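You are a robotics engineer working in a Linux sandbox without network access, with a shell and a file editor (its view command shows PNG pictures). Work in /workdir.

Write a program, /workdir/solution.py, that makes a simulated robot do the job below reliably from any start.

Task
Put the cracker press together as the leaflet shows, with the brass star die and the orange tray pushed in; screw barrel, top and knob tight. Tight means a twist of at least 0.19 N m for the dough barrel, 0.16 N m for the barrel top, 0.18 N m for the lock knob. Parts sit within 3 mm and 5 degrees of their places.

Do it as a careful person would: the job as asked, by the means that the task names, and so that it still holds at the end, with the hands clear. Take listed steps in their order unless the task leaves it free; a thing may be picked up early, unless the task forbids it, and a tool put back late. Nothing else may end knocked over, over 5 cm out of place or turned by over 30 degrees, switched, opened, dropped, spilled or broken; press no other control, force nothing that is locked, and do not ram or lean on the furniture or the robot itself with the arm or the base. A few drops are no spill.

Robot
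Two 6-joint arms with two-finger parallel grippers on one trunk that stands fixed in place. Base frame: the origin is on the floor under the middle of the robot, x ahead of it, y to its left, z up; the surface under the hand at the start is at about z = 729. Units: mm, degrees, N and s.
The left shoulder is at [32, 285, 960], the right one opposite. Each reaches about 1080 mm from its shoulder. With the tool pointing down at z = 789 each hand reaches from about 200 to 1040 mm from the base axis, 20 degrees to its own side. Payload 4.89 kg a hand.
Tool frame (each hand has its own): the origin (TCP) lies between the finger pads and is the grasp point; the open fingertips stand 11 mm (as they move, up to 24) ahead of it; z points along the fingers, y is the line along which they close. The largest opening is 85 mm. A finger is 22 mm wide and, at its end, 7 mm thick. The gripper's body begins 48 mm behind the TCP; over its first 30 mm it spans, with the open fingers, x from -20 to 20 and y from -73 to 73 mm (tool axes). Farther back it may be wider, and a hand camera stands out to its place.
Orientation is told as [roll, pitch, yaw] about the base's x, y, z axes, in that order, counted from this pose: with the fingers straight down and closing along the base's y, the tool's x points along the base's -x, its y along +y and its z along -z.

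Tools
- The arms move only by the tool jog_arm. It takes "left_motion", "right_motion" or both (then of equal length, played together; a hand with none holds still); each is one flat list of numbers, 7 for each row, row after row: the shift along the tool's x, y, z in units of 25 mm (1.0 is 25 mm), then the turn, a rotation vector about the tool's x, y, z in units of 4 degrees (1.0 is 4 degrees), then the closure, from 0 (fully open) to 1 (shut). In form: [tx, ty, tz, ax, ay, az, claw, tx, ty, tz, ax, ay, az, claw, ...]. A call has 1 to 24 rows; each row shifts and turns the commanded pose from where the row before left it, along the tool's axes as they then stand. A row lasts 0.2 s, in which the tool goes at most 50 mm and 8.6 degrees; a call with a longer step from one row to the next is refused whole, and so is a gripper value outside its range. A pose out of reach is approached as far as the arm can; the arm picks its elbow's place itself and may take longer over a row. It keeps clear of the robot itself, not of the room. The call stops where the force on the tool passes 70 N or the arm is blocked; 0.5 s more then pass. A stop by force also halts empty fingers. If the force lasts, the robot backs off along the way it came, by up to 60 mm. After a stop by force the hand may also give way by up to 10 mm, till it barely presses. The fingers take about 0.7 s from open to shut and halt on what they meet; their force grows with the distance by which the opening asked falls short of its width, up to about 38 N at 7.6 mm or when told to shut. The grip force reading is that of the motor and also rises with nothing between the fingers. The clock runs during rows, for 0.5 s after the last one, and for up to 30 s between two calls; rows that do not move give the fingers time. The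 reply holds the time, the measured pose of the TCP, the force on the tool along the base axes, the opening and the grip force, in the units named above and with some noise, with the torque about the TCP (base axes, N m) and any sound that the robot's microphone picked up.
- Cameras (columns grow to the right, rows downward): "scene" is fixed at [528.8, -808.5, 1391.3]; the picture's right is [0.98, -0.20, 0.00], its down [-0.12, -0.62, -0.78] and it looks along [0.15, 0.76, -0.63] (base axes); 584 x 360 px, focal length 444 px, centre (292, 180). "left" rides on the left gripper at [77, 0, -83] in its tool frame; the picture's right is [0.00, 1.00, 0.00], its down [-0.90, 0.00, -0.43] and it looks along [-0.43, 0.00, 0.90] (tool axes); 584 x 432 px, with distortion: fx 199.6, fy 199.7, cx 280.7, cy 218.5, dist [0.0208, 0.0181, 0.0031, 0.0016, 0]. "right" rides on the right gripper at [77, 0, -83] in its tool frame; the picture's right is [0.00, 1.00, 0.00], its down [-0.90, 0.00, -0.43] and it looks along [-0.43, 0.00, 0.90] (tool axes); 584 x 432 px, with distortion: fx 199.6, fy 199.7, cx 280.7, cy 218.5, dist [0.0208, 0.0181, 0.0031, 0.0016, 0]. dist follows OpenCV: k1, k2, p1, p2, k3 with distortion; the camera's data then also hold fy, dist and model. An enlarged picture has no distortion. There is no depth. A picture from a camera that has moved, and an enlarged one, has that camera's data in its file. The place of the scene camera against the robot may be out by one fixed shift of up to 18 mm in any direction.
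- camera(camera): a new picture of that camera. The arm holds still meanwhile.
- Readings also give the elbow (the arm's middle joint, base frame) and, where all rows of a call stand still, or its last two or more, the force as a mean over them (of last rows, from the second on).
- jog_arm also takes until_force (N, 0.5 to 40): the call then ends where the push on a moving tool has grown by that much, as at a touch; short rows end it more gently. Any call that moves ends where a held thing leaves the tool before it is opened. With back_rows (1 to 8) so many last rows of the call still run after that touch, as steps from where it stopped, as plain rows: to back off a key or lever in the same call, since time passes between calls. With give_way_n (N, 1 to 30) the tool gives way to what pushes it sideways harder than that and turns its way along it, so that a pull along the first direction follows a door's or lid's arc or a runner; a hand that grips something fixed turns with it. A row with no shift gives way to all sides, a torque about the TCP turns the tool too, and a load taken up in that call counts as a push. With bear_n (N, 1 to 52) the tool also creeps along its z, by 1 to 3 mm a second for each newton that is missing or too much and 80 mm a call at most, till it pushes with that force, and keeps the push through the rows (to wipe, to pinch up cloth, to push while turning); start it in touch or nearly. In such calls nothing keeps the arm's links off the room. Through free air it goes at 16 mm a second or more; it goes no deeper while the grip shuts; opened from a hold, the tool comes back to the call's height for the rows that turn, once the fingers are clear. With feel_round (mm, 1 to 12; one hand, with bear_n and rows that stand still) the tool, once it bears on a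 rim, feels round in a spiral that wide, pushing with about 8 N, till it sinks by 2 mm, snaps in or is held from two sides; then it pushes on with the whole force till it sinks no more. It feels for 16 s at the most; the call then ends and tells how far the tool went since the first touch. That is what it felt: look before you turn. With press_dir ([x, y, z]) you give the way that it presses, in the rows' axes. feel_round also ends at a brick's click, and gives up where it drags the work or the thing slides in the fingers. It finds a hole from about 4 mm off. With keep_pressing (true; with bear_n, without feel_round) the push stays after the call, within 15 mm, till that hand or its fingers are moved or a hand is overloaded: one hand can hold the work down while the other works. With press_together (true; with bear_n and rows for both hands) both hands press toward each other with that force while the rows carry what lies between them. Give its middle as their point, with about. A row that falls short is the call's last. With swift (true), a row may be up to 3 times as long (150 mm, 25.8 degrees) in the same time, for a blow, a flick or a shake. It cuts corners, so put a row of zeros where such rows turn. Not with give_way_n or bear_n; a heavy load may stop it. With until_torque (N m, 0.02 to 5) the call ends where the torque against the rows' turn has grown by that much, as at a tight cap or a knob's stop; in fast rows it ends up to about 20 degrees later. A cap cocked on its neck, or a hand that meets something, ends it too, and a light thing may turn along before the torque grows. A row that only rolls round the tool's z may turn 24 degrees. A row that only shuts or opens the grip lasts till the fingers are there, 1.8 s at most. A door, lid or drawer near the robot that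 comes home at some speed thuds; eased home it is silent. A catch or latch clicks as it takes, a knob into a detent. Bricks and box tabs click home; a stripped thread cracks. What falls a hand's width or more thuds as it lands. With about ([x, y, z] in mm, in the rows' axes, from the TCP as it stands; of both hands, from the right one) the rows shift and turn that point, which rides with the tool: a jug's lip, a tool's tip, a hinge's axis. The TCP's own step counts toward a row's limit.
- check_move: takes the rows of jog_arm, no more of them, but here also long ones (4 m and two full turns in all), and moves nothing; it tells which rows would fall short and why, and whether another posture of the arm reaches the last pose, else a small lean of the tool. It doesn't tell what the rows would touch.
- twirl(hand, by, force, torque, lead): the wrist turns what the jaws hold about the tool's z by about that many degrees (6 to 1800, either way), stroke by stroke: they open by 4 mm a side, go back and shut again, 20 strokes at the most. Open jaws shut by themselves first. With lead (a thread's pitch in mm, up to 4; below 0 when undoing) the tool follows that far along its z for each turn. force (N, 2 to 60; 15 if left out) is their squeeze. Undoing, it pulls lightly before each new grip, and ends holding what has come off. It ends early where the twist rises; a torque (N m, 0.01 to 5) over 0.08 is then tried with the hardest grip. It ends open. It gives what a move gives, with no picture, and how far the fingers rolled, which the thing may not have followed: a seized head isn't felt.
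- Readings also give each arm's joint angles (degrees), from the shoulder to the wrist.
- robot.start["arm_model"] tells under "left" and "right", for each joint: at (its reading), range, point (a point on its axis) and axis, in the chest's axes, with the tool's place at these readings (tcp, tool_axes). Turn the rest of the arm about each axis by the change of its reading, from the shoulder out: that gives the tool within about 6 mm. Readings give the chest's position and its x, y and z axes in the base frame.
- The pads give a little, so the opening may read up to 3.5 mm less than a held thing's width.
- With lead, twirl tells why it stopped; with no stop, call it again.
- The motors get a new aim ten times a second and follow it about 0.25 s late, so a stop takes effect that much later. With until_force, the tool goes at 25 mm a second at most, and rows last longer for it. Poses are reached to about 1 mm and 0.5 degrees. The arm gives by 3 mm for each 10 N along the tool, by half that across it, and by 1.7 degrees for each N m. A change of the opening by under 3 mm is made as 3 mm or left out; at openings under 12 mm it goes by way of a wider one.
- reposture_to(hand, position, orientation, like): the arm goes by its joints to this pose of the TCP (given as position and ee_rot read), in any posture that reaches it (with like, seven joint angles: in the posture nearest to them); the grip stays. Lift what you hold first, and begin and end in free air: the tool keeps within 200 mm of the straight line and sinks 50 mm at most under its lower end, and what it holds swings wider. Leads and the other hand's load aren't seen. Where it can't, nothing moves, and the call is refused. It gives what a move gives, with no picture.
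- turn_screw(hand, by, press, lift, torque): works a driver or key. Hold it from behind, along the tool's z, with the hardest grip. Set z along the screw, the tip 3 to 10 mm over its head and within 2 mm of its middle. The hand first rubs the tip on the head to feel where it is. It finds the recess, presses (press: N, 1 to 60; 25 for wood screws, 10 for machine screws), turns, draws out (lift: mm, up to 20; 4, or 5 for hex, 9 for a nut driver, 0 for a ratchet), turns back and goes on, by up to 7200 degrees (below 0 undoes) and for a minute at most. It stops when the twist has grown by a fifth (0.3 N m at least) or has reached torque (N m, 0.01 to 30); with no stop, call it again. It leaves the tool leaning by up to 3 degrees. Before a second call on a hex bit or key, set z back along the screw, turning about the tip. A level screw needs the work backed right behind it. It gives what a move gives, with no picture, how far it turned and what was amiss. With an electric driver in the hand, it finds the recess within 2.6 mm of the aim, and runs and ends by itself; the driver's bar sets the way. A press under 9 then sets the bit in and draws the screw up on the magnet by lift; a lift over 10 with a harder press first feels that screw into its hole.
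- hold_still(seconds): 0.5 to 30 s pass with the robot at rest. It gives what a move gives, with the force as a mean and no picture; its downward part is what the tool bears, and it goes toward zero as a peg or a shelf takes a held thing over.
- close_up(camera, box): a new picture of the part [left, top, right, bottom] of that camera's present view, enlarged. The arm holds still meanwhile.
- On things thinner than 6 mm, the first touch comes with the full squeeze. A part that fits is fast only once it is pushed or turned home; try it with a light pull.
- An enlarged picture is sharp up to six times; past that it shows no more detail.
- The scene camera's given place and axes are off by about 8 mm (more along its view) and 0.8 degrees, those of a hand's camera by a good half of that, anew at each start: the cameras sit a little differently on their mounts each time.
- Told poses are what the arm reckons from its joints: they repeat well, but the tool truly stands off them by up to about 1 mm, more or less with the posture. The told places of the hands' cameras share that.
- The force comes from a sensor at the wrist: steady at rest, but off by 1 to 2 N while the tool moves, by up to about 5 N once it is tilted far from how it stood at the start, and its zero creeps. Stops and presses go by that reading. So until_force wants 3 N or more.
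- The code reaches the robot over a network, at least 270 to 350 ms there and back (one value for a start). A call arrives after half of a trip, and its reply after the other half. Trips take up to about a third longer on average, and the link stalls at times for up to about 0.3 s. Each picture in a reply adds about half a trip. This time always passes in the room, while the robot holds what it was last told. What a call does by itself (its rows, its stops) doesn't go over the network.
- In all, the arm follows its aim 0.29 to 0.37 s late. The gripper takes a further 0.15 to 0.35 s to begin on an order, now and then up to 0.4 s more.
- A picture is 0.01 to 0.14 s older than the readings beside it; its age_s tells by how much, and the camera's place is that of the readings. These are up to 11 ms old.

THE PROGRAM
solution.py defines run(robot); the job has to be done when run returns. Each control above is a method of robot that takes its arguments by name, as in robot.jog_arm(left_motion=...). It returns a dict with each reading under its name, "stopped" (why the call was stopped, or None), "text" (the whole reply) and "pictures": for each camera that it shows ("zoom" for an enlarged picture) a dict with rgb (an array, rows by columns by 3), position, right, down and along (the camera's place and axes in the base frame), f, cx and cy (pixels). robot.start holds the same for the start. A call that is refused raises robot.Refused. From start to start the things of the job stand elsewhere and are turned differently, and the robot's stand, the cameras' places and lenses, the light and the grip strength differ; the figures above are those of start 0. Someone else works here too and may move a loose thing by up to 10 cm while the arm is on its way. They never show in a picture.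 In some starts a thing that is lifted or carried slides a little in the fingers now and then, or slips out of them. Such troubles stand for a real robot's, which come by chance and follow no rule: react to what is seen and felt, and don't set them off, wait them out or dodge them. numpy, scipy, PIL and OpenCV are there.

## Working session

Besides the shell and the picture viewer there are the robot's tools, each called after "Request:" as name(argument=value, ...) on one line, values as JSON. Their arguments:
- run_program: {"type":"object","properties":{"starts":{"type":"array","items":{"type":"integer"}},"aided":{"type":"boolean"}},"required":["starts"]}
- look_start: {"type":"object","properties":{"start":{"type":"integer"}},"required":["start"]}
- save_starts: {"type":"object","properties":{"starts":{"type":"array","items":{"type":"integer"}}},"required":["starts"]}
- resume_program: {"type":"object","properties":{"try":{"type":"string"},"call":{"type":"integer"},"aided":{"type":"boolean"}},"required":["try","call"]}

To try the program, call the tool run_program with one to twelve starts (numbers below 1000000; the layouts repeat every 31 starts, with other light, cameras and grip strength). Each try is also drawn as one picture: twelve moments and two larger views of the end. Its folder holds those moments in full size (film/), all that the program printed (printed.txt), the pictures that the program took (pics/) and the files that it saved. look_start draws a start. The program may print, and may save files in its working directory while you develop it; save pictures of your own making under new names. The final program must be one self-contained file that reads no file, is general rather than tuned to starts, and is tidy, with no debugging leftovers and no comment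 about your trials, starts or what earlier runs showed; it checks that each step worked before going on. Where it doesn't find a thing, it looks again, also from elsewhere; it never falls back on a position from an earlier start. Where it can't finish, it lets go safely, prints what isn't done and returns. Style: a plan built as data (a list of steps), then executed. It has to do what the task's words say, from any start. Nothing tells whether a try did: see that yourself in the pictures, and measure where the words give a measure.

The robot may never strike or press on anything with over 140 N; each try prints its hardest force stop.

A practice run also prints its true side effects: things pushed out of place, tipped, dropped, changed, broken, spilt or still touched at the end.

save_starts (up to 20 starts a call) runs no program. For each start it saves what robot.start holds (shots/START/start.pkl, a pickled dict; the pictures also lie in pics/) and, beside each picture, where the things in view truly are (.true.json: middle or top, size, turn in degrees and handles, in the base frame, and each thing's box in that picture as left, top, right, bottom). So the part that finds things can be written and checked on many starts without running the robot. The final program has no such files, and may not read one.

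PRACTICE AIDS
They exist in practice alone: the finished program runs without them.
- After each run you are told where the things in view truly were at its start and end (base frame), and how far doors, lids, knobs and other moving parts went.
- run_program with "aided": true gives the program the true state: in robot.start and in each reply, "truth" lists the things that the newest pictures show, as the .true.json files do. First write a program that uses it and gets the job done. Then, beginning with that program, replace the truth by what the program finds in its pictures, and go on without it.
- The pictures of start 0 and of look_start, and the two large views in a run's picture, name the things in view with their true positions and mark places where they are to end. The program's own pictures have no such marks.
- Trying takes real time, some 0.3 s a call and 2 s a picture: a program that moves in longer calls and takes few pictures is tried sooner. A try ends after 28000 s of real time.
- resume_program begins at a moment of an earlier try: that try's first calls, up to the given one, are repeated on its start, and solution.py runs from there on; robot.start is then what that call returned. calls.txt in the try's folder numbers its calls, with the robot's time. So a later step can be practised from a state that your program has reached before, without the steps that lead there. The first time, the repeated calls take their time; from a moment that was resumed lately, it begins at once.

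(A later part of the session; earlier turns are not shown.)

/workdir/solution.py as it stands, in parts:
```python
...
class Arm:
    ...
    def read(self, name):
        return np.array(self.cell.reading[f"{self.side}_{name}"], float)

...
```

Request:
run_program(starts=[248,249,250,251,252,253,254,255,256,257,258,259])

```text
start 248: the program ran to its end; ended at 1829 s after 675 calls; force stops 0; side effects: none; picture: runs/070_start248/film.png
truly, at the start (base frame, mm): press stand middle [869.0, -90.0, 772.0], turned -174.0 degrees; catch tray middle [896.0, 174.0, 743.0], turned 172.0 degrees; star die middle [814.0, 128.0, 741.0], turned 93.0 degrees; plunger middle [716.0, 64.0, 800.0], turned 79.0 degrees; plunger handle middle [583.0, -343.0, 739.0], turned 64.0 degrees; dough barrel middle [969.0, -214.0, 751.0], turned -131.0 degrees; barrel top middle [786.0, -337.0, 745.0], turned 152.0 degrees; lock knob middle [651.0, -308.0, 743.0], turned 147.0 degrees; ribbon die middle [732.0, 178.0, 741.0], turned -62.0 degrees; press parts board middle [824.0, 138.0, 730.0], turned -87.0 degrees; press parts board middle [747.0, -311.0, 730.0], turned -102.0 degrees; brown mailer left inner wall middle [666.0, -611.0, 728.0], turned to 0.0 degrees (shut 90.0, open 0.0); brown mailer left wall top middle [664.0, -640.0, 728.0], turned to 0.0 degrees (shut 90.0, open 0.0); brown mailer left front ear middle [574.0, -665.0, 728.0], turned to -0.0 degrees (shut 90.0, open 0.0); brown mailer left outer wall middle [661.0, -670.0, 728.0], turned to 0.0 degrees (shut 90.0, open 0.0)
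truly, at the end (base frame, mm): press stand middle [812.0, -89.0, 772.0], turned -175.0 degrees; catch tray middle [813.0, -90.0, 747.0], turned -175.0 degrees; star die middle [814.0, -109.0, 821.0], turned 125.0 degrees; plunger middle [814.0, -109.0, 893.0], turned 95.0 degrees; plunger handle middle [814.0, -110.0, 939.0], turned 5.0 degrees; dough barrel middle [814.0, -109.0, 857.0], turned -148.0 degrees; barrel top middle [814.0, -109.0, 906.0], turned 149.0 degrees; lock knob middle [814.0, -109.0, 955.0], turned 63.0 degrees
truly, parts that move: brown mailer left inner wall turns from 90 (shut) to 0 (open) degrees: 0 at the start, 0 to 0 on the way, 0 at the end; brown mailer left wall top turns from 90 (shut) to 0 (open) degrees: 0 at the start, 0 to 0 on the way, 0 at the end; brown mailer left front ear turns from 90 (shut) to 0 (open) degrees: -0 at the start, -0 to -0 on the way, -0 at the end; brown mailer left outer wall turns from 90 (shut) to 0 (open) degrees: 0 at the start, 0 to 0 on the way, 0 at the end; brown mailer left lid wing turns from 90 (shut) to 0 (open) degrees: 0 at the start, 0 to 0 on the way, 0 at the end; brown mailer left back ear turns from 90 (shut) to 0 (open) degrees: 0 at the start, 0 to 0 on the way, 0 at the end; brown mailer back wall turns from 90 (shut) to 0 (open) degrees: -0 at the start, -0 to -0 on the way, -0 at the end; brown mailer front wall turns from 90 (shut) to 0 (open) degrees: 0 at the start, 0 to 0 on the way, 0 at the end
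slide the tray in: the stand is no longer where it was
The press is assembled.

start 249: the program ran to its end; ended at 1890 s after 698 calls; force stops 0; side effects: none; picture: runs/070_start249/film.png
truly, at the start (base frame, mm): press stand middle [917.0, 95.0, 776.0], turned 97.0 degrees; catch tray middle [903.0, 424.0, 747.0], turned -140.0 degrees; star die middle [927.0, 224.0, 737.0], turned 23.0 degrees; plunger middle [783.0, 300.0, 804.0], turned 82.0 degrees; plunger handle middle [695.0, -6.0, 745.0], turned 82.0 degrees; dough barrel middle [889.0, -215.0, 761.0], turned -96.0 degrees; barrel top middle [730.0, -144.0, 749.0], turned -122.0 degrees; lock knob middle [909.0, -96.0, 747.0], turned -22.0 degrees; ribbon die middle [717.0, 422.0, 745.0], turned -73.0 degrees; press parts board middle [802.0, -116.0, 734.0], turned -88.0 degrees; press parts board middle [799.0, 365.0, 734.0], turned -98.0 degrees; brown mailer left inner wall middle [812.0, -426.0, 732.0], turned to 0.0 degrees (shut 90.0, open 0.0); brown mailer left front ear middle [730.0, -494.0, 732.0], turned to -0.0 degrees (shut 90.0, open 0.0); brown mailer left wall top middle [814.0, -455.0, 732.0], turned to 0.0 degrees (shut 90.0, open 0.0)
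truly, at the end (base frame, mm): press stand middle [757.0, 146.0, 776.0], turned 112.0 degrees; catch tray middle [757.0, 145.0, 751.0], turned 112.0 degrees; star die middle [739.0, 139.0, 825.0], turned -128.0 degrees; plunger middle [739.0, 138.0, 897.0], turned 115.0 degrees; plunger handle middle [739.0, 138.0, 943.0], turned -66.0 degrees; dough barrel middle [739.0, 138.0, 861.0], turned -100.0 degrees; barrel top middle [739.0, 138.0, 910.0], turned -166.0 degrees; lock knob middle [739.0, 138.0, 960.0], turned -121.0 degrees; ribbon die middle [717.0, 422.0, 745.0], turned -73.0 degrees
truly, parts that move: brown mailer left inner wall turns from 90 (shut) to 0 (open) degrees: 0 at the start, 0 to 0 on the way, 0 at the end; brown mailer left front ear turns from 90 (shut) to 0 (open) degrees: -0 at the start, -0 to -0 on the way, -0 at the end; brown mailer left wall top turns from 90 (shut) to 0 (open) degrees: 0 at the start, 0 to 0 on the way, 0 at the end; brown mailer left outer wall turns from 90 (shut) to 0 (open) degrees: 0 at the start, 0 to 0 on the way, 0 at the end; brown mailer left back ear turns from 90 (shut) to 0 (open) degrees: 0 at the start, 0 to 0 on the way, 0 at the end; brown mailer left lid wing turns from 90 (shut) to 0 (open) degrees: 0 at the start, 0 to 0 on the way, 0 at the end; brown mailer back wall turns from 90 (shut) to 0 (open) degrees: -0 at the start, -0 to -0 on the way, -0 at the end
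lay the star die in the ring: the fingers did not close squarely on the star die
The press is assembled.

start 250: the program ran to its end; ended at 2153 s after 829 calls; force stops 0; side effects: none; picture: runs/070_start250/film.png
truly, at the start (base frame, mm): press stand middle [888.0, -53.0, 780.0], turned 89.0 degrees; catch tray middle [838.0, 278.0, 751.0], turned -44.0 degrees; star die middle [848.0, 141.0, 748.0], turned 36.0 degrees; plunger middle [1006.0, 199.0, 768.0], turned 149.0 degrees; plunger handle middle [694.0, -184.0, 750.0], turned 21.0 degrees; dough barrel middle [763.0, -300.0, 768.0], turned 173.0 degrees; barrel top middle [629.0, -322.0, 753.0], turned 54.0 degrees; lock knob middle [893.0, -237.0, 746.0], turned 113.0 degrees; ribbon die middle [708.0, 282.0, 748.0], turned -83.0 degrees; press parts board middle [735.0, -265.0, 738.0], turned -103.0 degrees; brown mailer left inner wall middle [661.0, -547.0, 735.0], turned to 0.0 degrees (shut 90.0, open 0.0); brown mailer left wall top middle [657.0, -577.0, 735.0], turned to 0.0 degrees (shut 90.0, open 0.0); press parts board middle [779.0, 211.0, 738.0], turned -108.0 degrees; brown mailer left front ear middle [567.0, -599.0, 735.0], turned to -0.0 degrees (shut 90.0, open 0.0); brown mailer left outer wall middle [654.0, -606.0, 735.0], turned to 0.0 degrees (shut 90.0, open 0.0); brown mailer left back ear middle [740.0, -620.0, 735.0], turned to 0.0 degrees (shut 90.0, open 0.0)
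truly, at the end (base frame, mm): press stand middle [698.0, -62.0, 780.0], turned 77.0 degrees; catch tray middle [697.0, -61.0, 755.0], turned -103.0 degrees; star die middle [679.0, -57.0, 828.0], turned -96.0 degrees; plunger middle [679.0, -57.0, 900.0], turned 165.0 degrees; plunger handle middle [679.0, -57.0, 947.0], turned 78.0 degrees; dough barrel middle [678.0, -57.0, 865.0], turned -138.0 degrees; barrel top middle [678.0, -57.0, 914.0], turned -162.0 degrees; lock knob middle [679.0, -57.0, 963.0], turned 11.0 degrees; ribbon die middle [708.0, 282.0, 748.0], turned -83.0 degrees
truly, parts that move: brown mailer left inner wall turns from 90 (shut) to 0 (open) degrees: 0 at the start, 0 to 0 on the way, 0 at the end; brown mailer left wall top turns from 90 (shut) to 0 (open) degrees: 0 at the start, 0 to 0 on the way, 0 at the end; brown mailer left front ear turns from 90 (shut) to 0 (open) degrees: -0 at the start, -0 to -0 on the way, -0 at the end; brown mailer left outer wall turns from 90 (shut) to 0 (open) degrees: 0 at the start, 0 to 0 on the way, 0 at the end; brown mailer left back ear turns from 90 (shut) to 0 (open) degrees: 0 at the start, 0 to 0 on the way, 0 at the end; brown mailer left lid wing turns from 90 (shut) to 0 (open) degrees: 0 at the start, 0 to 0 on the way, 0 at the end; brown mailer back wall turns from 90 (shut) to 0 (open) degrees: -0 at the start, -0 to -0 on the way, -0 at the end; brown mailer front wall turns from 90 (shut) to 0 (open) degrees: 0 at the start, 0 to 0 on the way, 0 at the end
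slide the tray in: the tray slipped out of the fingers
put the plunger in the barrel: the plunger slipped out of the fingers
put the plunger in the barrel: the plunger has slid in the fingers
The press is assembled.

start 251: the program ran to its end; ended at 2252 s after 861 calls; force stops 0; side effects: none; picture: runs/070_start251/film.png
truly, at the start (base frame, mm): press stand middle [828.0, 33.0, 784.0], turned -9.0 degrees; catch tray middle [852.0, 342.0, 755.0], turned 155.0 degrees; star die middle [736.0, 241.0, 753.0], turned -99.0 degrees; plunger middle [822.0, 193.0, 812.0], turned 101.0 degrees; plunger handle middle [604.0, -295.0, 754.0], turned 60.0 degrees; dough barrel middle [876.0, -252.0, 767.0], turned -118.0 degrees; barrel top middle [612.0, -168.0, 757.0], turned -108.0 degrees; lock knob middle [791.0, -305.0, 755.0], turned -9.0 degrees; ribbon die middle [677.0, 313.0, 753.0], turned -68.0 degrees; press parts board middle [764.0, 263.0, 742.0], turned -93.0 degrees; press parts board middle [726.0, -237.0, 742.0], turned -87.0 degrees; brown mailer left inner wall middle [695.0, -507.0, 740.0], turned to 0.0 degrees (shut 90.0, open 0.0)
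truly, at the end (base frame, mm): press stand middle [810.0, 51.0, 784.0], turned -10.0 degrees; catch tray middle [809.0, 52.0, 759.0], turned -10.0 degrees; star die middle [814.0, 70.0, 833.0], turned -67.0 degrees; plunger middle [814.0, 70.0, 905.0], turned 81.0 degrees; plunger handle middle [814.0, 70.0, 951.0], turned -10.0 degrees; dough barrel middle [814.0, 70.0, 869.0], turned 175.0 degrees; barrel top middle [814.0, 70.0, 918.0], turned -121.0 degrees; lock knob middle [814.0, 70.0, 968.0], turned 43.0 degrees; ribbon die middle [677.0, 313.0, 753.0], turned -68.0 degrees
truly, parts that move: brown mailer left inner wall turns from 90 (shut) to 0 (open) degrees: 0 at the start, 0 to 0 on the way, 0 at the end; brown mailer left wall top turns from 90 (shut) to 0 (open) degrees: 0 at the start, 0 to 0 on the way, 0 at the end; brown mailer left outer wall turns from 90 (shut) to 0 (open) degrees: 0 at the start, 0 to 0 on the way, 0 at the end; brown mailer left front ear turns from 90 (shut) to 0 (open) degrees: -0 at the start, -0 to -0 on the way, -0 at the end; brown mailer left back ear turns from 90 (shut) to 0 (open) degrees: 0 at the start, 0 to 0 on the way, 0 at the end; brown mailer left lid wing turns from 90 (shut) to 0 (open) degrees: 0 at the start, 0 to 0 on the way, 0 at the end; brown mailer lid turns from 90 (shut) to 0 (open) degrees: -0 at the start, -0 to -0 on the way, -0 at the end; brown mailer front wall turns from 90 (shut) to 0 (open) degrees: 0 at the start, 0 to 0 on the way, 0 at the end
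slide the tray in: the tray slipped out of the fingers
set the knob on the stud: the knob is no longer where it was
set the knob on the stud: the knob slipped out of the fingers
set the knob on the stud: the knob slipped out of the fingers
set the knob on the stud: the knob slipped out of the fingers
The press is assembled.

start 252: the program ran to its end; ended at 1787 s after 669 calls; force stops 0; side effects: none; picture: runs/070_start252/film.png
truly, at the start (base frame, mm): press stand middle [838.0, 83.0, 772.0], turned -69.0 degrees; catch tray middle [870.0, 397.0, 743.0], turned 118.0 degrees; star die middle [645.0, 236.0, 741.0], turned 64.0 degrees; plunger middle [753.0, 402.0, 800.0], turned -121.0 degrees; plunger handle middle [662.0, -54.0, 742.0], turned 164.0 degrees; dough barrel middle [748.0, -255.0, 756.0], turned -83.0 degrees; barrel top middle [666.0, -192.0, 745.0], turned 8.0 degrees; lock knob middle [833.0, -242.0, 743.0], turned 94.0 degrees; ribbon die middle [673.0, 354.0, 741.0], turned -62.0 degrees; press parts board middle [765.0, 315.0, 730.0], turned -87.0 degrees; press parts board middle [779.0, -148.0, 730.0], turned -90.0 degrees
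truly, at the end (base frame, mm): press stand middle [763.0, 96.0, 772.0], turned -67.0 degrees; catch tray middle [764.0, 97.0, 747.0], turned -67.0 degrees; star die middle [782.0, 104.0, 821.0], turned 53.0 degrees; plunger middle [781.0, 104.0, 893.0], turned 25.0 degrees; plunger handle middle [782.0, 104.0, 939.0], turned -66.0 degrees; dough barrel middle [782.0, 104.0, 857.0], turned -176.0 degrees; barrel top middle [782.0, 104.0, 906.0], turned 39.0 degrees; lock knob middle [781.0, 104.0, 956.0], turned -7.0 degrees; ribbon die middle [673.0, 354.0, 741.0], turned -62.0 degrees
truly, parts that move: brown mailer left inner wall turns from 90 (shut) to 0 (open) degrees: 0 at the start, 0 to 0 on the way, 0 at the end; brown mailer left wall top turns from 90 (shut) to 0 (open) degrees: 0 at the start, 0 to 0 on the way, 0 at the end; brown mailer left front ear turns from 90 (shut) to 0 (open) degrees: -0 at the start, -0 to -0 on the way, -0 at the end; brown mailer left outer wall turns from 90 (shut) to 0 (open) degrees: 0 at the start, 0 to 0 on the way, 0 at the end; brown mailer left back ear turns from 90 (shut) to 0 (open) degrees: 0 at the start, 0 to 0 on the way, 0 at the end; brown mailer left lid wing turns from 90 (shut) to 0 (open) degrees: 0 at the start, 0 to 0 on the way, 0 at the end; brown mailer lid turns from 90 (shut) to 0 (open) degrees: -0 at the start, -0 to -0 on the way, -0 at the end; brown mailer back wall turns from 90 (shut) to 0 (open) degrees: -0 at the start, -0 to -0 on the way, -0 at the end
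slide the tray in: the stand is no longer where it was
The press is assembled.

start 253: the program ran to its end; ended at 1664 s after 634 calls; force stops 0; side effects: none; picture: runs/070_start253/film.png
truly, at the start (base frame, mm): press stand middle [800.0, -126.0, 782.0], turned 13.0 degrees; catch tray middle [840.0, 196.0, 752.0], turned -93.0 degrees; star die middle [667.0, 18.0, 750.0], turned 49.0 degrees; plunger middle [895.0, 13.0, 809.0], turned 101.0 degrees; plunger handle middle [628.0, -207.0, 750.0], turned 112.0 degrees; dough barrel middle [580.0, -371.0, 765.0], turned -135.0 degrees; barrel top middle [831.0, -271.0, 755.0], turned 88.0 degrees; lock knob middle [598.0, -303.0, 752.0], turned -120.0 degrees; ribbon die middle [694.0, 156.0, 750.0], turned -74.0 degrees; press parts board middle [776.0, 97.0, 740.0], turned -99.0 degrees; press parts board middle [728.0, -330.0, 740.0], turned -97.0 degrees
truly, at the end (base frame, mm): press stand middle [712.0, -104.0, 782.0], turned 12.0 degrees; catch tray middle [713.0, -104.0, 757.0], turned 13.0 degrees; star die middle [708.0, -85.0, 830.0], turned 73.0 degrees; plunger middle [708.0, -84.0, 902.0], turned -167.0 degrees; plunger handle middle [708.0, -85.0, 949.0], turned -167.0 degrees; dough barrel middle [708.0, -85.0, 867.0], turned -169.0 degrees; barrel top middle [708.0, -85.0, 916.0], turned 129.0 degrees; lock knob middle [708.0, -84.0, 965.0], turned -107.0 degrees
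truly, parts that move: brown mailer left inner wall turns from 90 (shut) to 0 (open) degrees: 0 at the start, 0 to 0 on the way, 0 at the end; brown mailer left wall top turns from 90 (shut) to 0 (open) degrees: 0 at the start, 0 to 0 on the way, 0 at the end; brown mailer left front ear turns from 90 (shut) to 0 (open) degrees: -0 at the start, -0 to -0 on the way, -0 at the end; brown mailer left outer wall turns from 90 (shut) to 0 (open) degrees: 0 at the start, 0 to 0 on the way, 0 at the end; brown mailer left back ear turns from 90 (shut) to 0 (open) degrees: 0 at the start, 0 to 0 on the way, 0 at the end; brown mailer front wall turns from 90 (shut) to 0 (open) degrees: 0 at the start, 0 to 0 on the way, 0 at the end; brown mailer left lid wing turns from 90 (shut) to 0 (open) degrees: 0 at the start, 0 to 0 on the way, 0 at the end
The press is assembled.

start 254: the program ran to its end; ended at 1679 s after 656 calls; force stops 0; side effects: none; picture: runs/070_start254/film.png
truly, at the start (base frame, mm): press stand middle [806.0, -87.0, 779.0], turned -86.0 degrees; catch tray middle [913.0, 239.0, 748.0], turned 68.0 degrees; star die middle [616.0, 122.0, 746.0], turned 53.0 degrees; plunger middle [911.0, 149.0, 806.0], turned 105.0 degrees; plunger handle middle [582.0, -344.0, 749.0], turned 178.0 degrees; dough barrel middle [725.0, -274.0, 766.0], turned 48.0 degrees; barrel top middle [839.0, -355.0, 751.0], turned 22.0 degrees; lock knob middle [673.0, -392.0, 749.0], turned -96.0 degrees; ribbon die middle [704.0, 229.0, 747.0], turned -81.0 degrees; press parts board middle [702.0, -303.0, 737.0], turned -101.0 degrees; press parts board middle [778.0, 160.0, 737.0], turned -106.0 degrees
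truly, at the end (base frame, mm): press stand middle [806.0, -87.0, 779.0], turned -86.0 degrees; catch tray middle [807.0, -86.0, 754.0], turned 94.0 degrees; star die middle [826.0, -85.0, 827.0], turned -26.0 degrees; plunger middle [827.0, -85.0, 899.0], turned 5.0 degrees; plunger handle middle [827.0, -85.0, 946.0], turned -86.0 degrees; dough barrel middle [826.0, -85.0, 864.0], turned -171.0 degrees; barrel top middle [826.0, -85.0, 913.0], turned 61.0 degrees; lock knob middle [827.0, -85.0, 962.0], turned 19.0 degrees; press parts board middle [702.0, -303.0, 737.0], turned -101.0 degrees; ribbon die middle [704.0, 229.0, 747.0], turned -81.0 degrees
truly, parts that move: brown mailer left inner wall turns from 90 (shut) to 0 (open) degrees: 0 at the start, 0 to 0 on the way, 0 at the end; brown mailer left wall top turns from 90 (shut) to 0 (open) degrees: 0 at the start, 0 to 0 on the way, 0 at the end; brown mailer left outer wall turns from 90 (shut) to 0 (open) degrees: 0 at the start, 0 to 0 on the way, 0 at the end; brown mailer left front ear turns from 90 (shut) to 0 (open) degrees: -0 at the start, -0 to -0 on the way, -0 at the end; brown mailer left back ear turns from 90 (shut) to 0 (open) degrees: 0 at the start, 0 to 0 on the way, 0 at the end; brown mailer left lid wing turns from 90 (shut) to 0 (open) degrees: 0 at the start, 0 to 0 on the way, 0 at the end; brown mailer lid turns from 90 (shut) to 0 (open) degrees: -0 at the start, -0 to -0 on the way, -0 at the end; brown mailer front wall turns from 90 (shut) to 0 (open) degrees: 0 at the start, 0 to 0 on the way, 0 at the end
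The press is assembled.

start 255: the program ran to its end; ended at 2018 s after 744 calls; force stops 0; side effects: none; picture: runs/070_start255/film.png
truly, at the start (base frame, mm): press stand middle [889.0, -59.0, 784.0], turned -90.0 degrees; catch tray middle [905.0, 258.0, 755.0], turned -47.0 degrees; star die middle [719.0, 89.0, 749.0], turned -30.0 degrees; plunger middle [976.0, 147.0, 812.0], turned -48.0 degrees; plunger handle middle [905.0, -215.0, 754.0], turned -146.0 degrees; dough barrel middle [733.0, -148.0, 764.0], turned 85.0 degrees; barrel top middle [931.0, -331.0, 757.0], turned 80.0 degrees; lock knob middle [712.0, -296.0, 755.0], turned -50.0 degrees; press parts board middle [837.0, -294.0, 742.0], turned -95.0 degrees; ribbon die middle [769.0, 215.0, 753.0], turned -59.0 degrees; press parts board middle [864.0, 180.0, 742.0], turned -84.0 degrees; brown mailer left inner wall middle [816.0, -591.0, 740.0], turned to 0.0 degrees (shut 90.0, open 0.0); brown mailer left front ear middle [728.0, -652.0, 740.0], turned to -0.0 degrees (shut 90.0, open 0.0)
truly, at the end (base frame, mm): press stand middle [771.0, -51.0, 784.0], turned -92.0 degrees; catch tray middle [772.0, -52.0, 759.0], turned -92.0 degrees; star die middle [790.0, -52.0, 833.0], turned 88.0 degrees; plunger middle [791.0, -52.0, 905.0], turned -95.0 degrees; plunger handle middle [791.0, -52.0, 951.0], turned 87.0 degrees; dough barrel middle [791.0, -52.0, 869.0], turned 143.0 degrees; barrel top middle [791.0, -52.0, 918.0], turned 62.0 degrees; lock knob middle [791.0, -52.0, 968.0], turned 125.0 degrees
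truly, parts that move: brown mailer left inner wall turns from 90 (shut) to 0 (open) degrees: 0 at the start, 0 to 0 on the way, 0 at the end; brown mailer left front ear turns from 90 (shut) to 0 (open) degrees: -0 at the start, -0 to -0 on the way, -0 at the end; brown mailer left wall top turns from 90 (shut) to 0 (open) degrees: 0 at the start, 0 to 0 on the way, 0 at the end; brown mailer left back ear turns from 90 (shut) to 0 (open) degrees: 0 at the start, 0 to 0 on the way, 0 at the end; brown mailer left lid wing turns from 90 (shut) to 0 (open) degrees: 0 at the start, 0 to 0 on the way, 0 at the end; brown mailer left outer wall turns from 90 (shut) to 0 (open) degrees: 0 at the start, 0 to 0 on the way, 0 at the end; brown mailer back wall turns from 90 (shut) to 0 (open) degrees: -0 at the start, -0 to -0 on the way, -0 at the end
slide the tray in: the stand is no longer where it was
slide the tray in: the tray slipped out of the fingers
The press is assembled.

start 256: the program ran to its end; ended at 1731 s after 640 calls; force stops 0; side effects: none; picture: runs/070_start256/film.png
truly, at the start (base frame, mm): press stand middle [837.0, 236.0, 775.0], turned -169.0 degrees; catch tray middle [721.0, 505.0, 746.0], turned -105.0 degrees; star die middle [835.0, 452.0, 743.0], turned -178.0 degrees; plunger middle [646.0, 222.0, 741.0], turned 1.0 degrees; plunger handle middle [744.0, 46.0, 745.0], turned 16.0 degrees; dough barrel middle [922.0, 14.0, 759.0], turned 41.0 degrees; barrel top middle [630.0, 100.0, 745.0], turned -87.0 degrees; lock knob middle [695.0, -97.0, 746.0], turned -39.0 degrees; press parts board middle [775.0, 10.0, 733.0], turned -80.0 degrees; brown mailer left inner wall middle [767.0, -311.0, 731.0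], turned to 0.0 degrees (shut 90.0, open 0.0); brown mailer left wall top middle [771.0, -341.0, 731.0], turned to 0.0 degrees (shut 90.0, open 0.0); ribbon die middle [599.0, 458.0, 744.0], turned -58.0 degrees; brown mailer left front ear middle [688.0, -383.0, 731.0], turned to -0.0 degrees (shut 90.0, open 0.0); brown mailer left outer wall middle [774.0, -370.0, 731.0], turned to 0.0 degrees (shut 90.0, open 0.0); press parts board middle [694.0, 425.0, 733.0], turned -83.0 degrees; brown mailer left back ear middle [861.0, -363.0, 731.0], turned to 0.0 degrees (shut 90.0, open 0.0)
truly, at the end (base frame, mm): press stand middle [837.0, 236.0, 775.0], turned -169.0 degrees; catch tray middle [837.0, 235.0, 750.0], turned 11.0 degrees; star die middle [841.0, 216.0, 824.0], turned 131.0 degrees; plunger middle [841.0, 217.0, 896.0], turned -169.0 degrees; plunger handle middle [841.0, 217.0, 942.0], turned -170.0 degrees; dough barrel middle [841.0, 216.0, 860.0], turned -138.0 degrees; barrel top middle [841.0, 216.0, 909.0], turned 101.0 degrees; lock knob middle [841.0, 217.0, 959.0], turned 57.0 degrees; ribbon die middle [599.0, 458.0, 744.0], turned -58.0 degrees; brown mailer left front ear middle [688.0, -383.0, 731.0], turned to -0.0 degrees (shut 90.0, open 0.0); press parts board middle [694.0, 425.0, 733.0], turned -83.0 degrees
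truly, parts that move: brown mailer left inner wall turns from 90 (shut) to 0 (open) degrees: 0 at the start, 0 to 0 on the way, 0 at the end; brown mailer left wall top turns from 90 (shut) to 0 (open) degrees: 0 at the start, 0 to 0 on the way, 0 at the end; brown mailer left front ear turns from 90 (shut) to 0 (open) degrees: -0 at the start, -0 to -0 on the way, -0 at the end; brown mailer left outer wall turns from 90 (shut) to 0 (open) degrees: 0 at the start, 0 to 0 on the way, 0 at the end; brown mailer left back ear turns from 90 (shut) to 0 (open) degrees: 0 at the start, 0 to 0 on the way, 0 at the end; brown mailer front wall turns from 90 (shut) to 0 (open) degrees: 0 at the start, 0 to 0 on the way, 0 at the end; brown mailer left lid wing turns from 90 (shut) to 0 (open) degrees: 0 at the start, 0 to 0 on the way, 0 at the end
The press is assembled.

start 257: the program ran to its end; ended at 1553 s after 610 calls; force stops 0; side effects: none; picture: runs/070_start257/film.png
truly, at the start (base frame, mm): press stand middle [734.0, -44.0, 780.0], turned -100.0 degrees; catch tray middle [859.0, 290.0, 751.0], turned -153.0 degrees; star die middle [731.0, 166.0, 749.0], turned 158.0 degrees; plunger middle [849.0, 161.0, 808.0], turned -176.0 degrees; plunger handle middle [697.0, -249.0, 750.0], turned -51.0 degrees; dough barrel middle [887.0, -174.0, 764.0], turned -164.0 degrees; barrel top middle [809.0, -271.0, 753.0], turned 56.0 degrees; lock knob middle [735.0, -346.0, 751.0], turned -65.0 degrees; ribbon die middle [741.0, 237.0, 749.0], turned -65.0 degrees; press parts board middle [831.0, 192.0, 738.0], turned -90.0 degrees; press parts board middle [812.0, -252.0, 738.0], turned -94.0 degrees; brown mailer left inner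 wall middle [755.0, -562.0, 736.0], turned to 0.0 degrees (shut 90.0, open 0.0)
truly, at the end (base frame, mm): press stand middle [734.0, -44.0, 780.0], turned -100.0 degrees; catch tray middle [734.0, -45.0, 755.0], turned 80.0 degrees; star die middle [754.0, -47.0, 829.0], turned 80.0 degrees; plunger middle [753.0, -48.0, 901.0], turned 171.0 degrees; plunger handle middle [753.0, -48.0, 947.0], turned -100.0 degrees; dough barrel middle [753.0, -48.0, 865.0], turned -87.0 degrees; barrel top middle [753.0, -48.0, 914.0], turned 133.0 degrees; lock knob middle [753.0, -48.0, 964.0], turned 97.0 degrees
truly, parts that move: brown mailer left inner wall turns from 90 (shut) to 0 (open) degrees: 0 at the start, 0 to 0 on the way, 0 at the end; brown mailer left lid wing turns from 90 (shut) to 0 (open) degrees: 0 at the start, 0 to 0 on the way, 0 at the end; brown mailer left back ear turns from 90 (shut) to 0 (open) degrees: 0 at the start, 0 to 0 on the way, 0 at the end; brown mailer left wall top turns from 90 (shut) to 0 (open) degrees: 0 at the start, 0 to 0 on the way, 0 at the end; brown mailer left outer wall turns from 90 (shut) to 0 (open) degrees: 0 at the start, 0 to 0 on the way, 0 at the end; brown mailer left front ear turns from 90 (shut) to 0 (open) degrees: -0 at the start, -0 to -0 on the way, -0 at the end; brown mailer front wall turns from 90 (shut) to 0 (open) degrees: 0 at the start, 0 to 0 on the way, 0 at the end
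The press is assembled.

start 258: the program ran to its end; ended at 1799 s after 695 calls; force stops 0; side effects: none; picture: runs/070_start258/film.png
truly, at the start (base frame, mm): press stand middle [883.0, 32.0, 779.0], turned -88.0 degrees; catch tray middle [976.0, 331.0, 750.0], turned 106.0 degrees; star die middle [853.0, 180.0, 748.0], turned 49.0 degrees; plunger middle [1001.0, 235.0, 807.0], turned -127.0 degrees; plunger handle middle [714.0, -188.0, 749.0], turned -94.0 degrees; dough barrel middle [947.0, -202.0, 767.0], turned -162.0 degrees; barrel top middle [802.0, -252.0, 752.0], turned 88.0 degrees; lock knob middle [681.0, -51.0, 742.0], turned -131.0 degrees; ribbon die middle [793.0, 321.0, 748.0], turned -67.0 degrees; brown mailer left inner wall middle [777.0, -473.0, 735.0], turned to 0.0 degrees (shut 90.0, open 0.0); brown mailer left front ear middle [688.0, -532.0, 735.0], turned to -0.0 degrees (shut 90.0, open 0.0); brown mailer left wall top middle [776.0, -503.0, 735.0], turned to 0.0 degrees (shut 90.0, open 0.0); press parts board middle [882.0, 273.0, 737.0], turned -92.0 degrees; brown mailer left outer wall middle [775.0, -533.0, 735.0], turned to 0.0 degrees (shut 90.0, open 0.0); press parts board middle [846.0, -176.0, 737.0], turned -87.0 degrees
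truly, at the end (base frame, mm): press stand middle [792.0, 52.0, 779.0], turned -80.0 degrees; catch tray middle [793.0, 53.0, 754.0], turned 100.0 degrees; star die middle [812.0, 56.0, 828.0], turned 161.0 degrees; plunger middle [812.0, 56.0, 900.0], turned -80.0 degrees; plunger handle middle [812.0, 56.0, 946.0], turned -79.0 degrees; dough barrel middle [812.0, 56.0, 864.0], turned 131.0 degrees; barrel top middle [812.0, 56.0, 913.0], turned 13.0 degrees; lock knob middle [812.0, 56.0, 963.0], turned 136.0 degrees
truly, parts that move: brown mailer left inner wall turns from 90 (shut) to 0 (open) degrees: 0 at the start, 0 to 0 on the way, 0 at the end; brown mailer left front ear turns from 90 (shut) to 0 (open) degrees: -0 at the start, -0 to -0 on the way, -0 at the end; brown mailer left wall top turns from 90 (shut) to 0 (open) degrees: 0 at the start, 0 to 0 on the way, 0 at the end; brown mailer left outer wall turns from 90 (shut) to 0 (open) degrees: 0 at the start, 0 to 0 on the way, 0 at the end; brown mailer left back ear turns from 90 (shut) to 0 (open) degrees: 0 at the start, 0 to 0 on the way, 0 at the end; brown mailer left lid wing turns from 90 (shut) to 0 (open) degrees: 0 at the start, 0 to 0 on the way, 0 at the end; brown mailer lid turns from 90 (shut) to 0 (open) degrees: -0 at the start, -0 to -0 on the way, -0 at the end; brown mailer back wall turns from 90 (shut) to 0 (open) degrees: -0 at the start, -0 to -0 on the way, -0 at the end
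set the barrel on the ring: the stand is no longer where it was
set the top on the barrel: the top is no longer where it was
The press is assembled.

start 259: the program ran to its end; ended at 1823 s after 673 calls; force stops 0; side effects: none; picture: runs/070_start259/film.png
truly, at the start (base frame, mm): press stand middle [846.0, 122.0, 768.0], turned -57.0 degrees; catch tray middle [795.0, 453.0, 739.0], turned -82.0 degrees; star die middle [806.0, 281.0, 736.0], turned 33.0 degrees; plunger middle [973.0, 384.0, 734.0], turned -75.0 degrees; plunger handle middle [670.0, -134.0, 738.0], turned -22.0 degrees; dough barrel middle [861.0, -160.0, 755.0], turned 175.0 degrees; barrel top middle [785.0, -46.0, 741.0], turned -76.0 degrees; lock knob middle [690.0, -213.0, 735.0], turned -33.0 degrees; ribbon die middle [651.0, 385.0, 736.0], turned -58.0 degrees; press parts board middle [746.0, 352.0, 726.0], turned -83.0 degrees; press parts board middle [777.0, -98.0, 726.0], turned -86.0 degrees; brown mailer left inner wall middle [747.0, -415.0, 723.0], turned to 0.0 degrees (shut 90.0, open 0.0); brown mailer left wall top middle [749.0, -444.0, 723.0], turned to 0.0 degrees (shut 90.0, open 0.0); brown mailer left front ear middle [664.0, -483.0, 723.0], turned to -0.0 degrees (shut 90.0, open 0.0)
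truly, at the end (base frame, mm): press stand middle [830.0, 131.0, 768.0], turned -56.0 degrees; catch tray middle [831.0, 132.0, 743.0], turned 124.0 degrees; star die middle [847.0, 142.0, 816.0], turned 64.0 degrees; plunger middle [846.0, 143.0, 888.0], turned -146.0 degrees; plunger handle middle [847.0, 143.0, 935.0], turned 125.0 degrees; dough barrel middle [847.0, 142.0, 853.0], turned -148.0 degrees; barrel top middle [847.0, 142.0, 902.0], turned -107.0 degrees; lock knob middle [846.0, 143.0, 951.0], turned 20.0 degrees; ribbon die middle [651.0, 385.0, 736.0], turned -58.0 degrees
truly, parts that move: brown mailer left inner wall turns from 90 (shut) to 0 (open) degrees: 0 at the start, 0 to 0 on the way, 0 at the end; brown mailer left wall top turns from 90 (shut) to 0 (open) degrees: 0 at the start, 0 to 0 on the way, 0 at the end; brown mailer left front ear turns from 90 (shut) to 0 (open) degrees: -0 at the start, -0 to -0 on the way, -0 at the end; brown mailer left outer wall turns from 90 (shut) to 0 (open) degrees: 0 at the start, 0 to 0 on the way, 0 at the end; brown mailer left back ear turns from 90 (shut) to 0 (open) degrees: 0 at the start, 0 to 0 on the way, 0 at the end; brown mailer left lid wing turns from 90 (shut) to 0 (open) degrees: 0 at the start, 0 to 0 on the way, 0 at the end; brown mailer front wall turns from 90 (shut) to 0 (open) degrees: 0 at the start, 0 to 0 on the way, 0 at the end
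The press is assembled.
```

View /workdir/runs/070_start251/film.png

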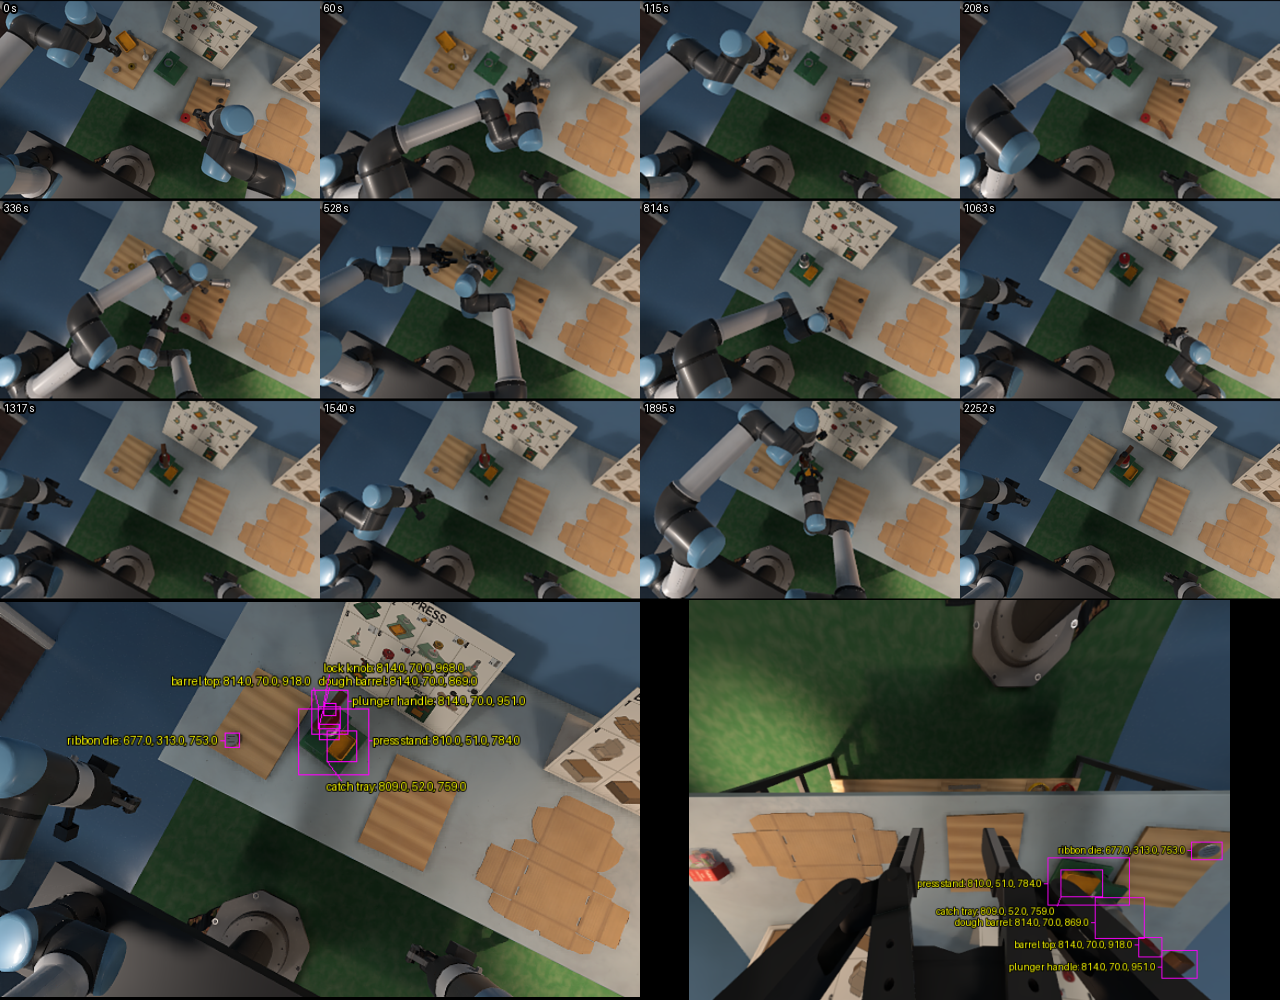

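```bash
cd /workdir && cmp solution.py tmp/final_v3.py && echo same && python -c "import ast;ast.parse(open('solution.py').read());print('parses')" && grep -n "^import\|^from\|print(\|sleep" solution.py; echo ---; grep -n -i "start [0-9]\|trial\|earlier run\|debug\|TODO" solution.py; echo ---; sed -n 1,25p solution.py; echo ...; sed -n 1755,1973p solution.py
```

```text
same
parses
2:import collections
3:import contextlib
4:import functools
5:import itertools
7:import cv2
8:import numpy as np
9:from scipy import ndimage
10:from scipy.spatial.distance import cdist
11:from scipy.spatial.transform import Rotation
1964:            print(f"{title}: {trouble}")
1973:    print("Not done: " + "; ".join(step[0] for step in left) if left else "The press is assembled.")
---
---
"""Assemble the cracker press as its leaflet shows."""
import collections
import contextlib
import functools
import itertools

import cv2
import numpy as np
from scipy import ndimage
from scipy.spatial.distance import cdist
from scipy.spatial.transform import Rotation


# ---------------------------------------------------------------- geometry
# A pose is a 4 x 4 matrix; lengths are mm and angles degrees.

X, Y, Z = np.eye(3)


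def unit(v):
    v = np.asarray(v, float)
    return v / np.maximum(np.linalg.norm(v, axis=-1, keepdims=True), 1e-9)


def length(v):
...
    if quality < 0.8 * CREDIBLE:
        raise Trouble("the plunger's shank is not to be seen")
    plunger.put(spun_like(plunger.pose, pose, 1), cell.stand)


# ---------------------------------------------------------------- screwing

# For each screwed part: the twist that counts as tight and the one to aim for, the least and the greatest
# angle to turn it on by, its height when it is tight, and the height of the fingertips that turn it.
Thread = collections.namedtuple("Thread", "tight aim steps height tips")
THREADS = {
    "barrel": Thread(0.19, 0.29, (2.5, 10), 81.4, 146),
    "top": Thread(0.16, 0.4, (1.2, 1.4), 169.4, 172),
    "knob": Thread(0.18, 0.36, (17, 17), 221.4, 225.5),
}


class Wrench:
    """A hand that stands on the press's axis and turns one of its parts; turns and twists count clockwise."""

    def __init__(self, cell, part):
        position_stand(cell)
        self.part, self.arm = part, cell.driver
        self.opening = WIDTHS[part.name] + GAP
        self.arm.other.park()
        self.arm.grip(self.opening)
        height = THREADS[part.name].tips + fingertip(WIDTHS[part.name])
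        self.centre = carry(cell.stand.pose, height * Z)
        self.arm.travel(shift(0, 0, 45) @ self.upright(70))
        views = [self.arm.photograph(part.middle, part.shape.radius + 10)]
        self.arm.spin(-180)
        views.append(self.arm.photograph(part.middle, part.shape.radius + 10))
        pose, quality = fit(part, part.pose, views, SHIFTING, 3)
        if quality < 0.8 * CREDIBLE:
            raise Trouble(f"the {part.name} is no longer where it was")
        self.centre[:2] = carry(pose, part.shape.middle)[:2]
        reach_for(self.arm, self.upright(-110))
        self.zero = 0

    def upright(self, roll):
        pose = pointing_down(self.centre)
        return pose @ turn(Z, roll - self.arm.roll(pose))

    def leeway(self):
        return 160 - self.arm.roll(self.arm.aim)

    def regrip(self, roll=-160):
        arm = self.arm
        arm.grip(self.opening)
        arm.spin(roll - arm.roll(arm.aim))
        arm.glide(self.upright(roll))
        self.zero += self.twist()
        arm.clasp(self.part, WIDTHS[self.part.name])

    def lift(self):
        """Take a fresh grip with room to turn both ways, and take the part's weight."""
        self.regrip(-40)
        self.arm.glide(shift(0, 0, 2.5) @ self.arm.aim, 10)

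    def twist(self, angle=0):
        """Turn on by an angle and feel the twist that then stands."""
        self.arm.play([self.arm.aim @ turn(Z, share * angle) for share in (0.3, 0.7, 1, 1, 1)])
        return self.arm.read("torque")[2] - self.zero

    def run_down(self):
        """Turn the part, stroke by stroke, until it begins to resist."""
        self.regrip()
        for _ in range(16):
            stopped = self.arm.spin(self.leeway(), 15, bear_n=4, until_torque=0.1)
            if stopped and any(self.twist(5) > 0.08 and self.twist() > 0.07 for _ in range(7) if self.leeway() > 0):
                return
            if self.leeway() < 40:
                self.regrip()
        raise Trouble(f"the thread of the {self.part.name} does not take")

    def bed_down(self):
        """Seat the part by light turns, letting go after each, so that what it clamps is not dragged along."""
        for _ in range(3):
            self.regrip()
            for _ in range(4):
                if self.twist(6) > THREADS[self.part.name].tight:
                    break

    def stroke(self):
        """In a fresh grip, turn on until the twist is as aimed for or the fingers slip; returns the greatest twist."""
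        thread = THREADS[self.part.name]
        self.regrip()
        twist = most = self.twist(2.5)
        for _ in range(19):
            if twist >= thread.aim or most > max(1.4 * twist, thread.tight + 0.06):
                break
            twist = self.twist(np.clip(33 * (thread.tight + 0.1 - most), *thread.steps))
            most = max(most, twist)
        return most

    def draw_up(self):
        """Tighten the part until, in two grips running, it resists with well over the twist that counts as tight."""
        firm = (self.stroke() > THREADS[self.part.name].tight + 0.04 for _ in range(5))
        if not any(map(all, itertools.pairwise(firm))):
            raise Trouble(f"the {self.part.name} does not get tight")


def tighten(cell, name):
    wrench = Wrench(cell, cell.things[name])
    wrench.run_down()
    wrench.draw_up()
    let_go(wrench.arm)
    confirm(cell, wrench.part, shift(0, 0, THREADS[name].height))


def steady_handle(arm):
    """Close a hand loosely round one end of the handle, so that the plunger cannot turn."""
    handle = arm.cell.things["handle"]
    poses = np.array([handle.pose @ turn(Z, end) @ grip for pitch in (70, 64, 58) for end in (0, 180)
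                      for grip in grips_at(WIDTHS["handle"], (-42, 0, 8), -pitch, 0)[:1]])
    arm.grip(WIDTHS["handle"] + GAP)
    goal = next(arm.choices(poses, np.arange(len(poses)), 3, STANDOFF), None)
    if goal is None:
        raise Trouble("the free hand cannot get at the handle")
    arm.travel(goal @ shift(0, 0, -STANDOFF))
    reach_for(arm, goal)
    arm.grip(WIDTHS["handle"] + 4)


def turn_handle(cell, wanted, tolerance):
    """Turn the handle by its knob until it has the heading that the function wanted gives."""
    handle = cell.things["handle"]
    for _ in range(5):
        position_stand(cell)
        views = look_round(cell.nearest_arm(handle.middle), handle.middle, 75, 260, [(-40, 35), (40, 35)])
        pose, quality = best_fit(handle, [handle.pose @ turn(Z, a) for a in range(0, 180, 10)], views, LEVEL)
        if quality < CREDIBLE:
            continue
        handle.put(spun_like(handle.pose, pose, 0.1), cell.stand)
        if abs(wrap(heading(handle.pose[:3, 0]) - wanted(cell), 180)) < tolerance:
            return
        wrench = Wrench(cell, cell.things["knob"])
        wrench.lift()
        wrench.arm.spin(wrap(heading(handle.pose[:3, 0]) - wanted(cell), 180), 3, until_torque=0.12)
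        handle.put(handle.pose @ turn(Z, -40 - wrench.arm.roll(wrench.arm.pose)), cell.stand)
        let_go(wrench.arm)
    raise Trouble("the handle does not turn as it should")


def lock_knob(cell):
    """Tighten the knob against the other hand, with the shank in the middle of its play in the handle.

    The plunger turns with the loose knob while it hangs free, and stays behind while it is pressed on the die.
    """
    turn_handle(cell, toward_helper, 25)
    wrench = Wrench(cell, cell.things["knob"])
    arm = wrench.arm
    steady_handle(arm.other)
    wrench.run_down()
    wrench.lift()
    arm.spin(-80, 6)
    arm.spin(10, 2)
    arm.play([arm.aim] * 8, bear_n=8)
    arm.spin(120, 4, bear_n=8, until_torque=0.1)
    wrench.bed_down()
    wrench.draw_up()
    let_go(arm)
    let_go(arm.other)
    confirm(cell, wrench.part, shift(0, 0, THREADS["knob"].height))


# -------------------------------------------------------------------- plan

PLAN = [
    ("survey the table", survey),
    ("slide the tray in", mount, "tray"),
    ("lay the star die in the ring", mount, "star die"),
    ("set the barrel on the ring", mount, "barrel"),
    ("screw the barrel tight", tighten, "barrel"),
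    ("put the plunger in the barrel", mount, "plunger"),
    ("set the top on the barrel", mount, "top"),
    ("screw the top tight", tighten, "top"),
    ("find how the shank is turned", find_shank),
    ("put the handle on the shank", mount, "handle"),
    ("set the knob on the stud", mount, "knob"),
    ("screw the knob tight", lock_knob),
    ("turn the handle along the bridge", turn_handle, along_bridge, 2),
    ("see that the tray is still in", recheck, "tray"),
]
ATTEMPTS = 10


def free_hands(cell):
    """Set down whatever is held, open the hands and take them away from the work."""
    for arm in sorted(cell.arms, key=lambda arm: arm.load is not None):
        with contextlib.suppress(Trouble, cell.robot.Refused):
            if arm.load:
                withdraw(arm)
                put_back(arm)
        with contextlib.suppress(Trouble, cell.robot.Refused):
            if not arm.load and cell.clearance(place(arm.pose)[None], 0) < 40:
                let_go(arm)
            arm.park()


def carry_out(cell, title, action, *arguments):
    """Try a step until it has worked, looking the table over when it keeps failing; tells whether it worked."""
    for attempt in range(ATTEMPTS):
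        try:
            if attempt % 3 == 2 and action is not survey:
                take_stock(cell)
            action(cell, *arguments)
            return True
        except (Trouble, cell.robot.Refused) as trouble:
            print(f"{title}: {trouble}")
            free_hands(cell)
    return False


def run(robot):
    cell = Cell(robot)
    left = list(itertools.dropwhile(lambda step: carry_out(cell, *step), PLAN))
    free_hands(cell)
    print("Not done: " + "; ".join(step[0] for step in left) if left else "The press is assembled.")
```

```bash
cd /workdir && for s in $(seq 248 259); do echo "== $s: $(grep -ci 'thud\|crack' runs/070_start$s/calls.txt) sounds"; cat runs/070_start$s/printed.txt; done; head -5 runs/070_start251/calls.txt; grep -n "^def .*stand\|^def .*near" solution.py
```

```text
== 248: 0 sounds
slide the tray in: the stand is no longer where it was
The press is assembled.
== 249: 0 sounds
lay the star die in the ring: the fingers did not close squarely on the star die
The press is assembled.
== 250: 0 sounds
slide the tray in: the tray slipped out of the fingers
put the plunger in the barrel: the plunger slipped out of the fingers
put the plunger in the barrel: the plunger has slid in the fingers
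The press is assembled.
== 251: 0 sounds
slide the tray in: the tray slipped out of the fingers
set the knob on the stud: the knob is no longer where it was
set the knob on the stud: the knob slipped out of the fingers
set the knob on the stud: the knob slipped out of the fingers
set the knob on the stud: the knob slipped out of the fingers
The press is assembled.
== 252: 0 sounds
slide the tray in: the stand is no longer where it was
The press is assembled.
== 253: 0 sounds
The press is assembled.
== 254: 0 sounds
The press is assembled.
== 255: 0 sounds
slide the tray in: the stand is no longer where it was
slide the tray in: the tray slipped out of the fingers
The press is assembled.
== 256: 0 sounds
The press is assembled.
== 257: 0 sounds
The press is assembled.
== 258: 0 sounds
set the barrel on the ring: the stand is no longer where it was
set the top on the barrel: the top is no longer where it was
The press is assembled.
== 259: 0 sounds
The press is assembled.
1 3.0 s jog_arm
2 5.5 s jog_arm
3 5.7 s close_up
4 6.2 s close_up
5 9.0 s jog_arm
1089:def seek_nearby(cell, thing):
1526:def slide_stand(cell, way):
1541:def position_stand(cell):
```

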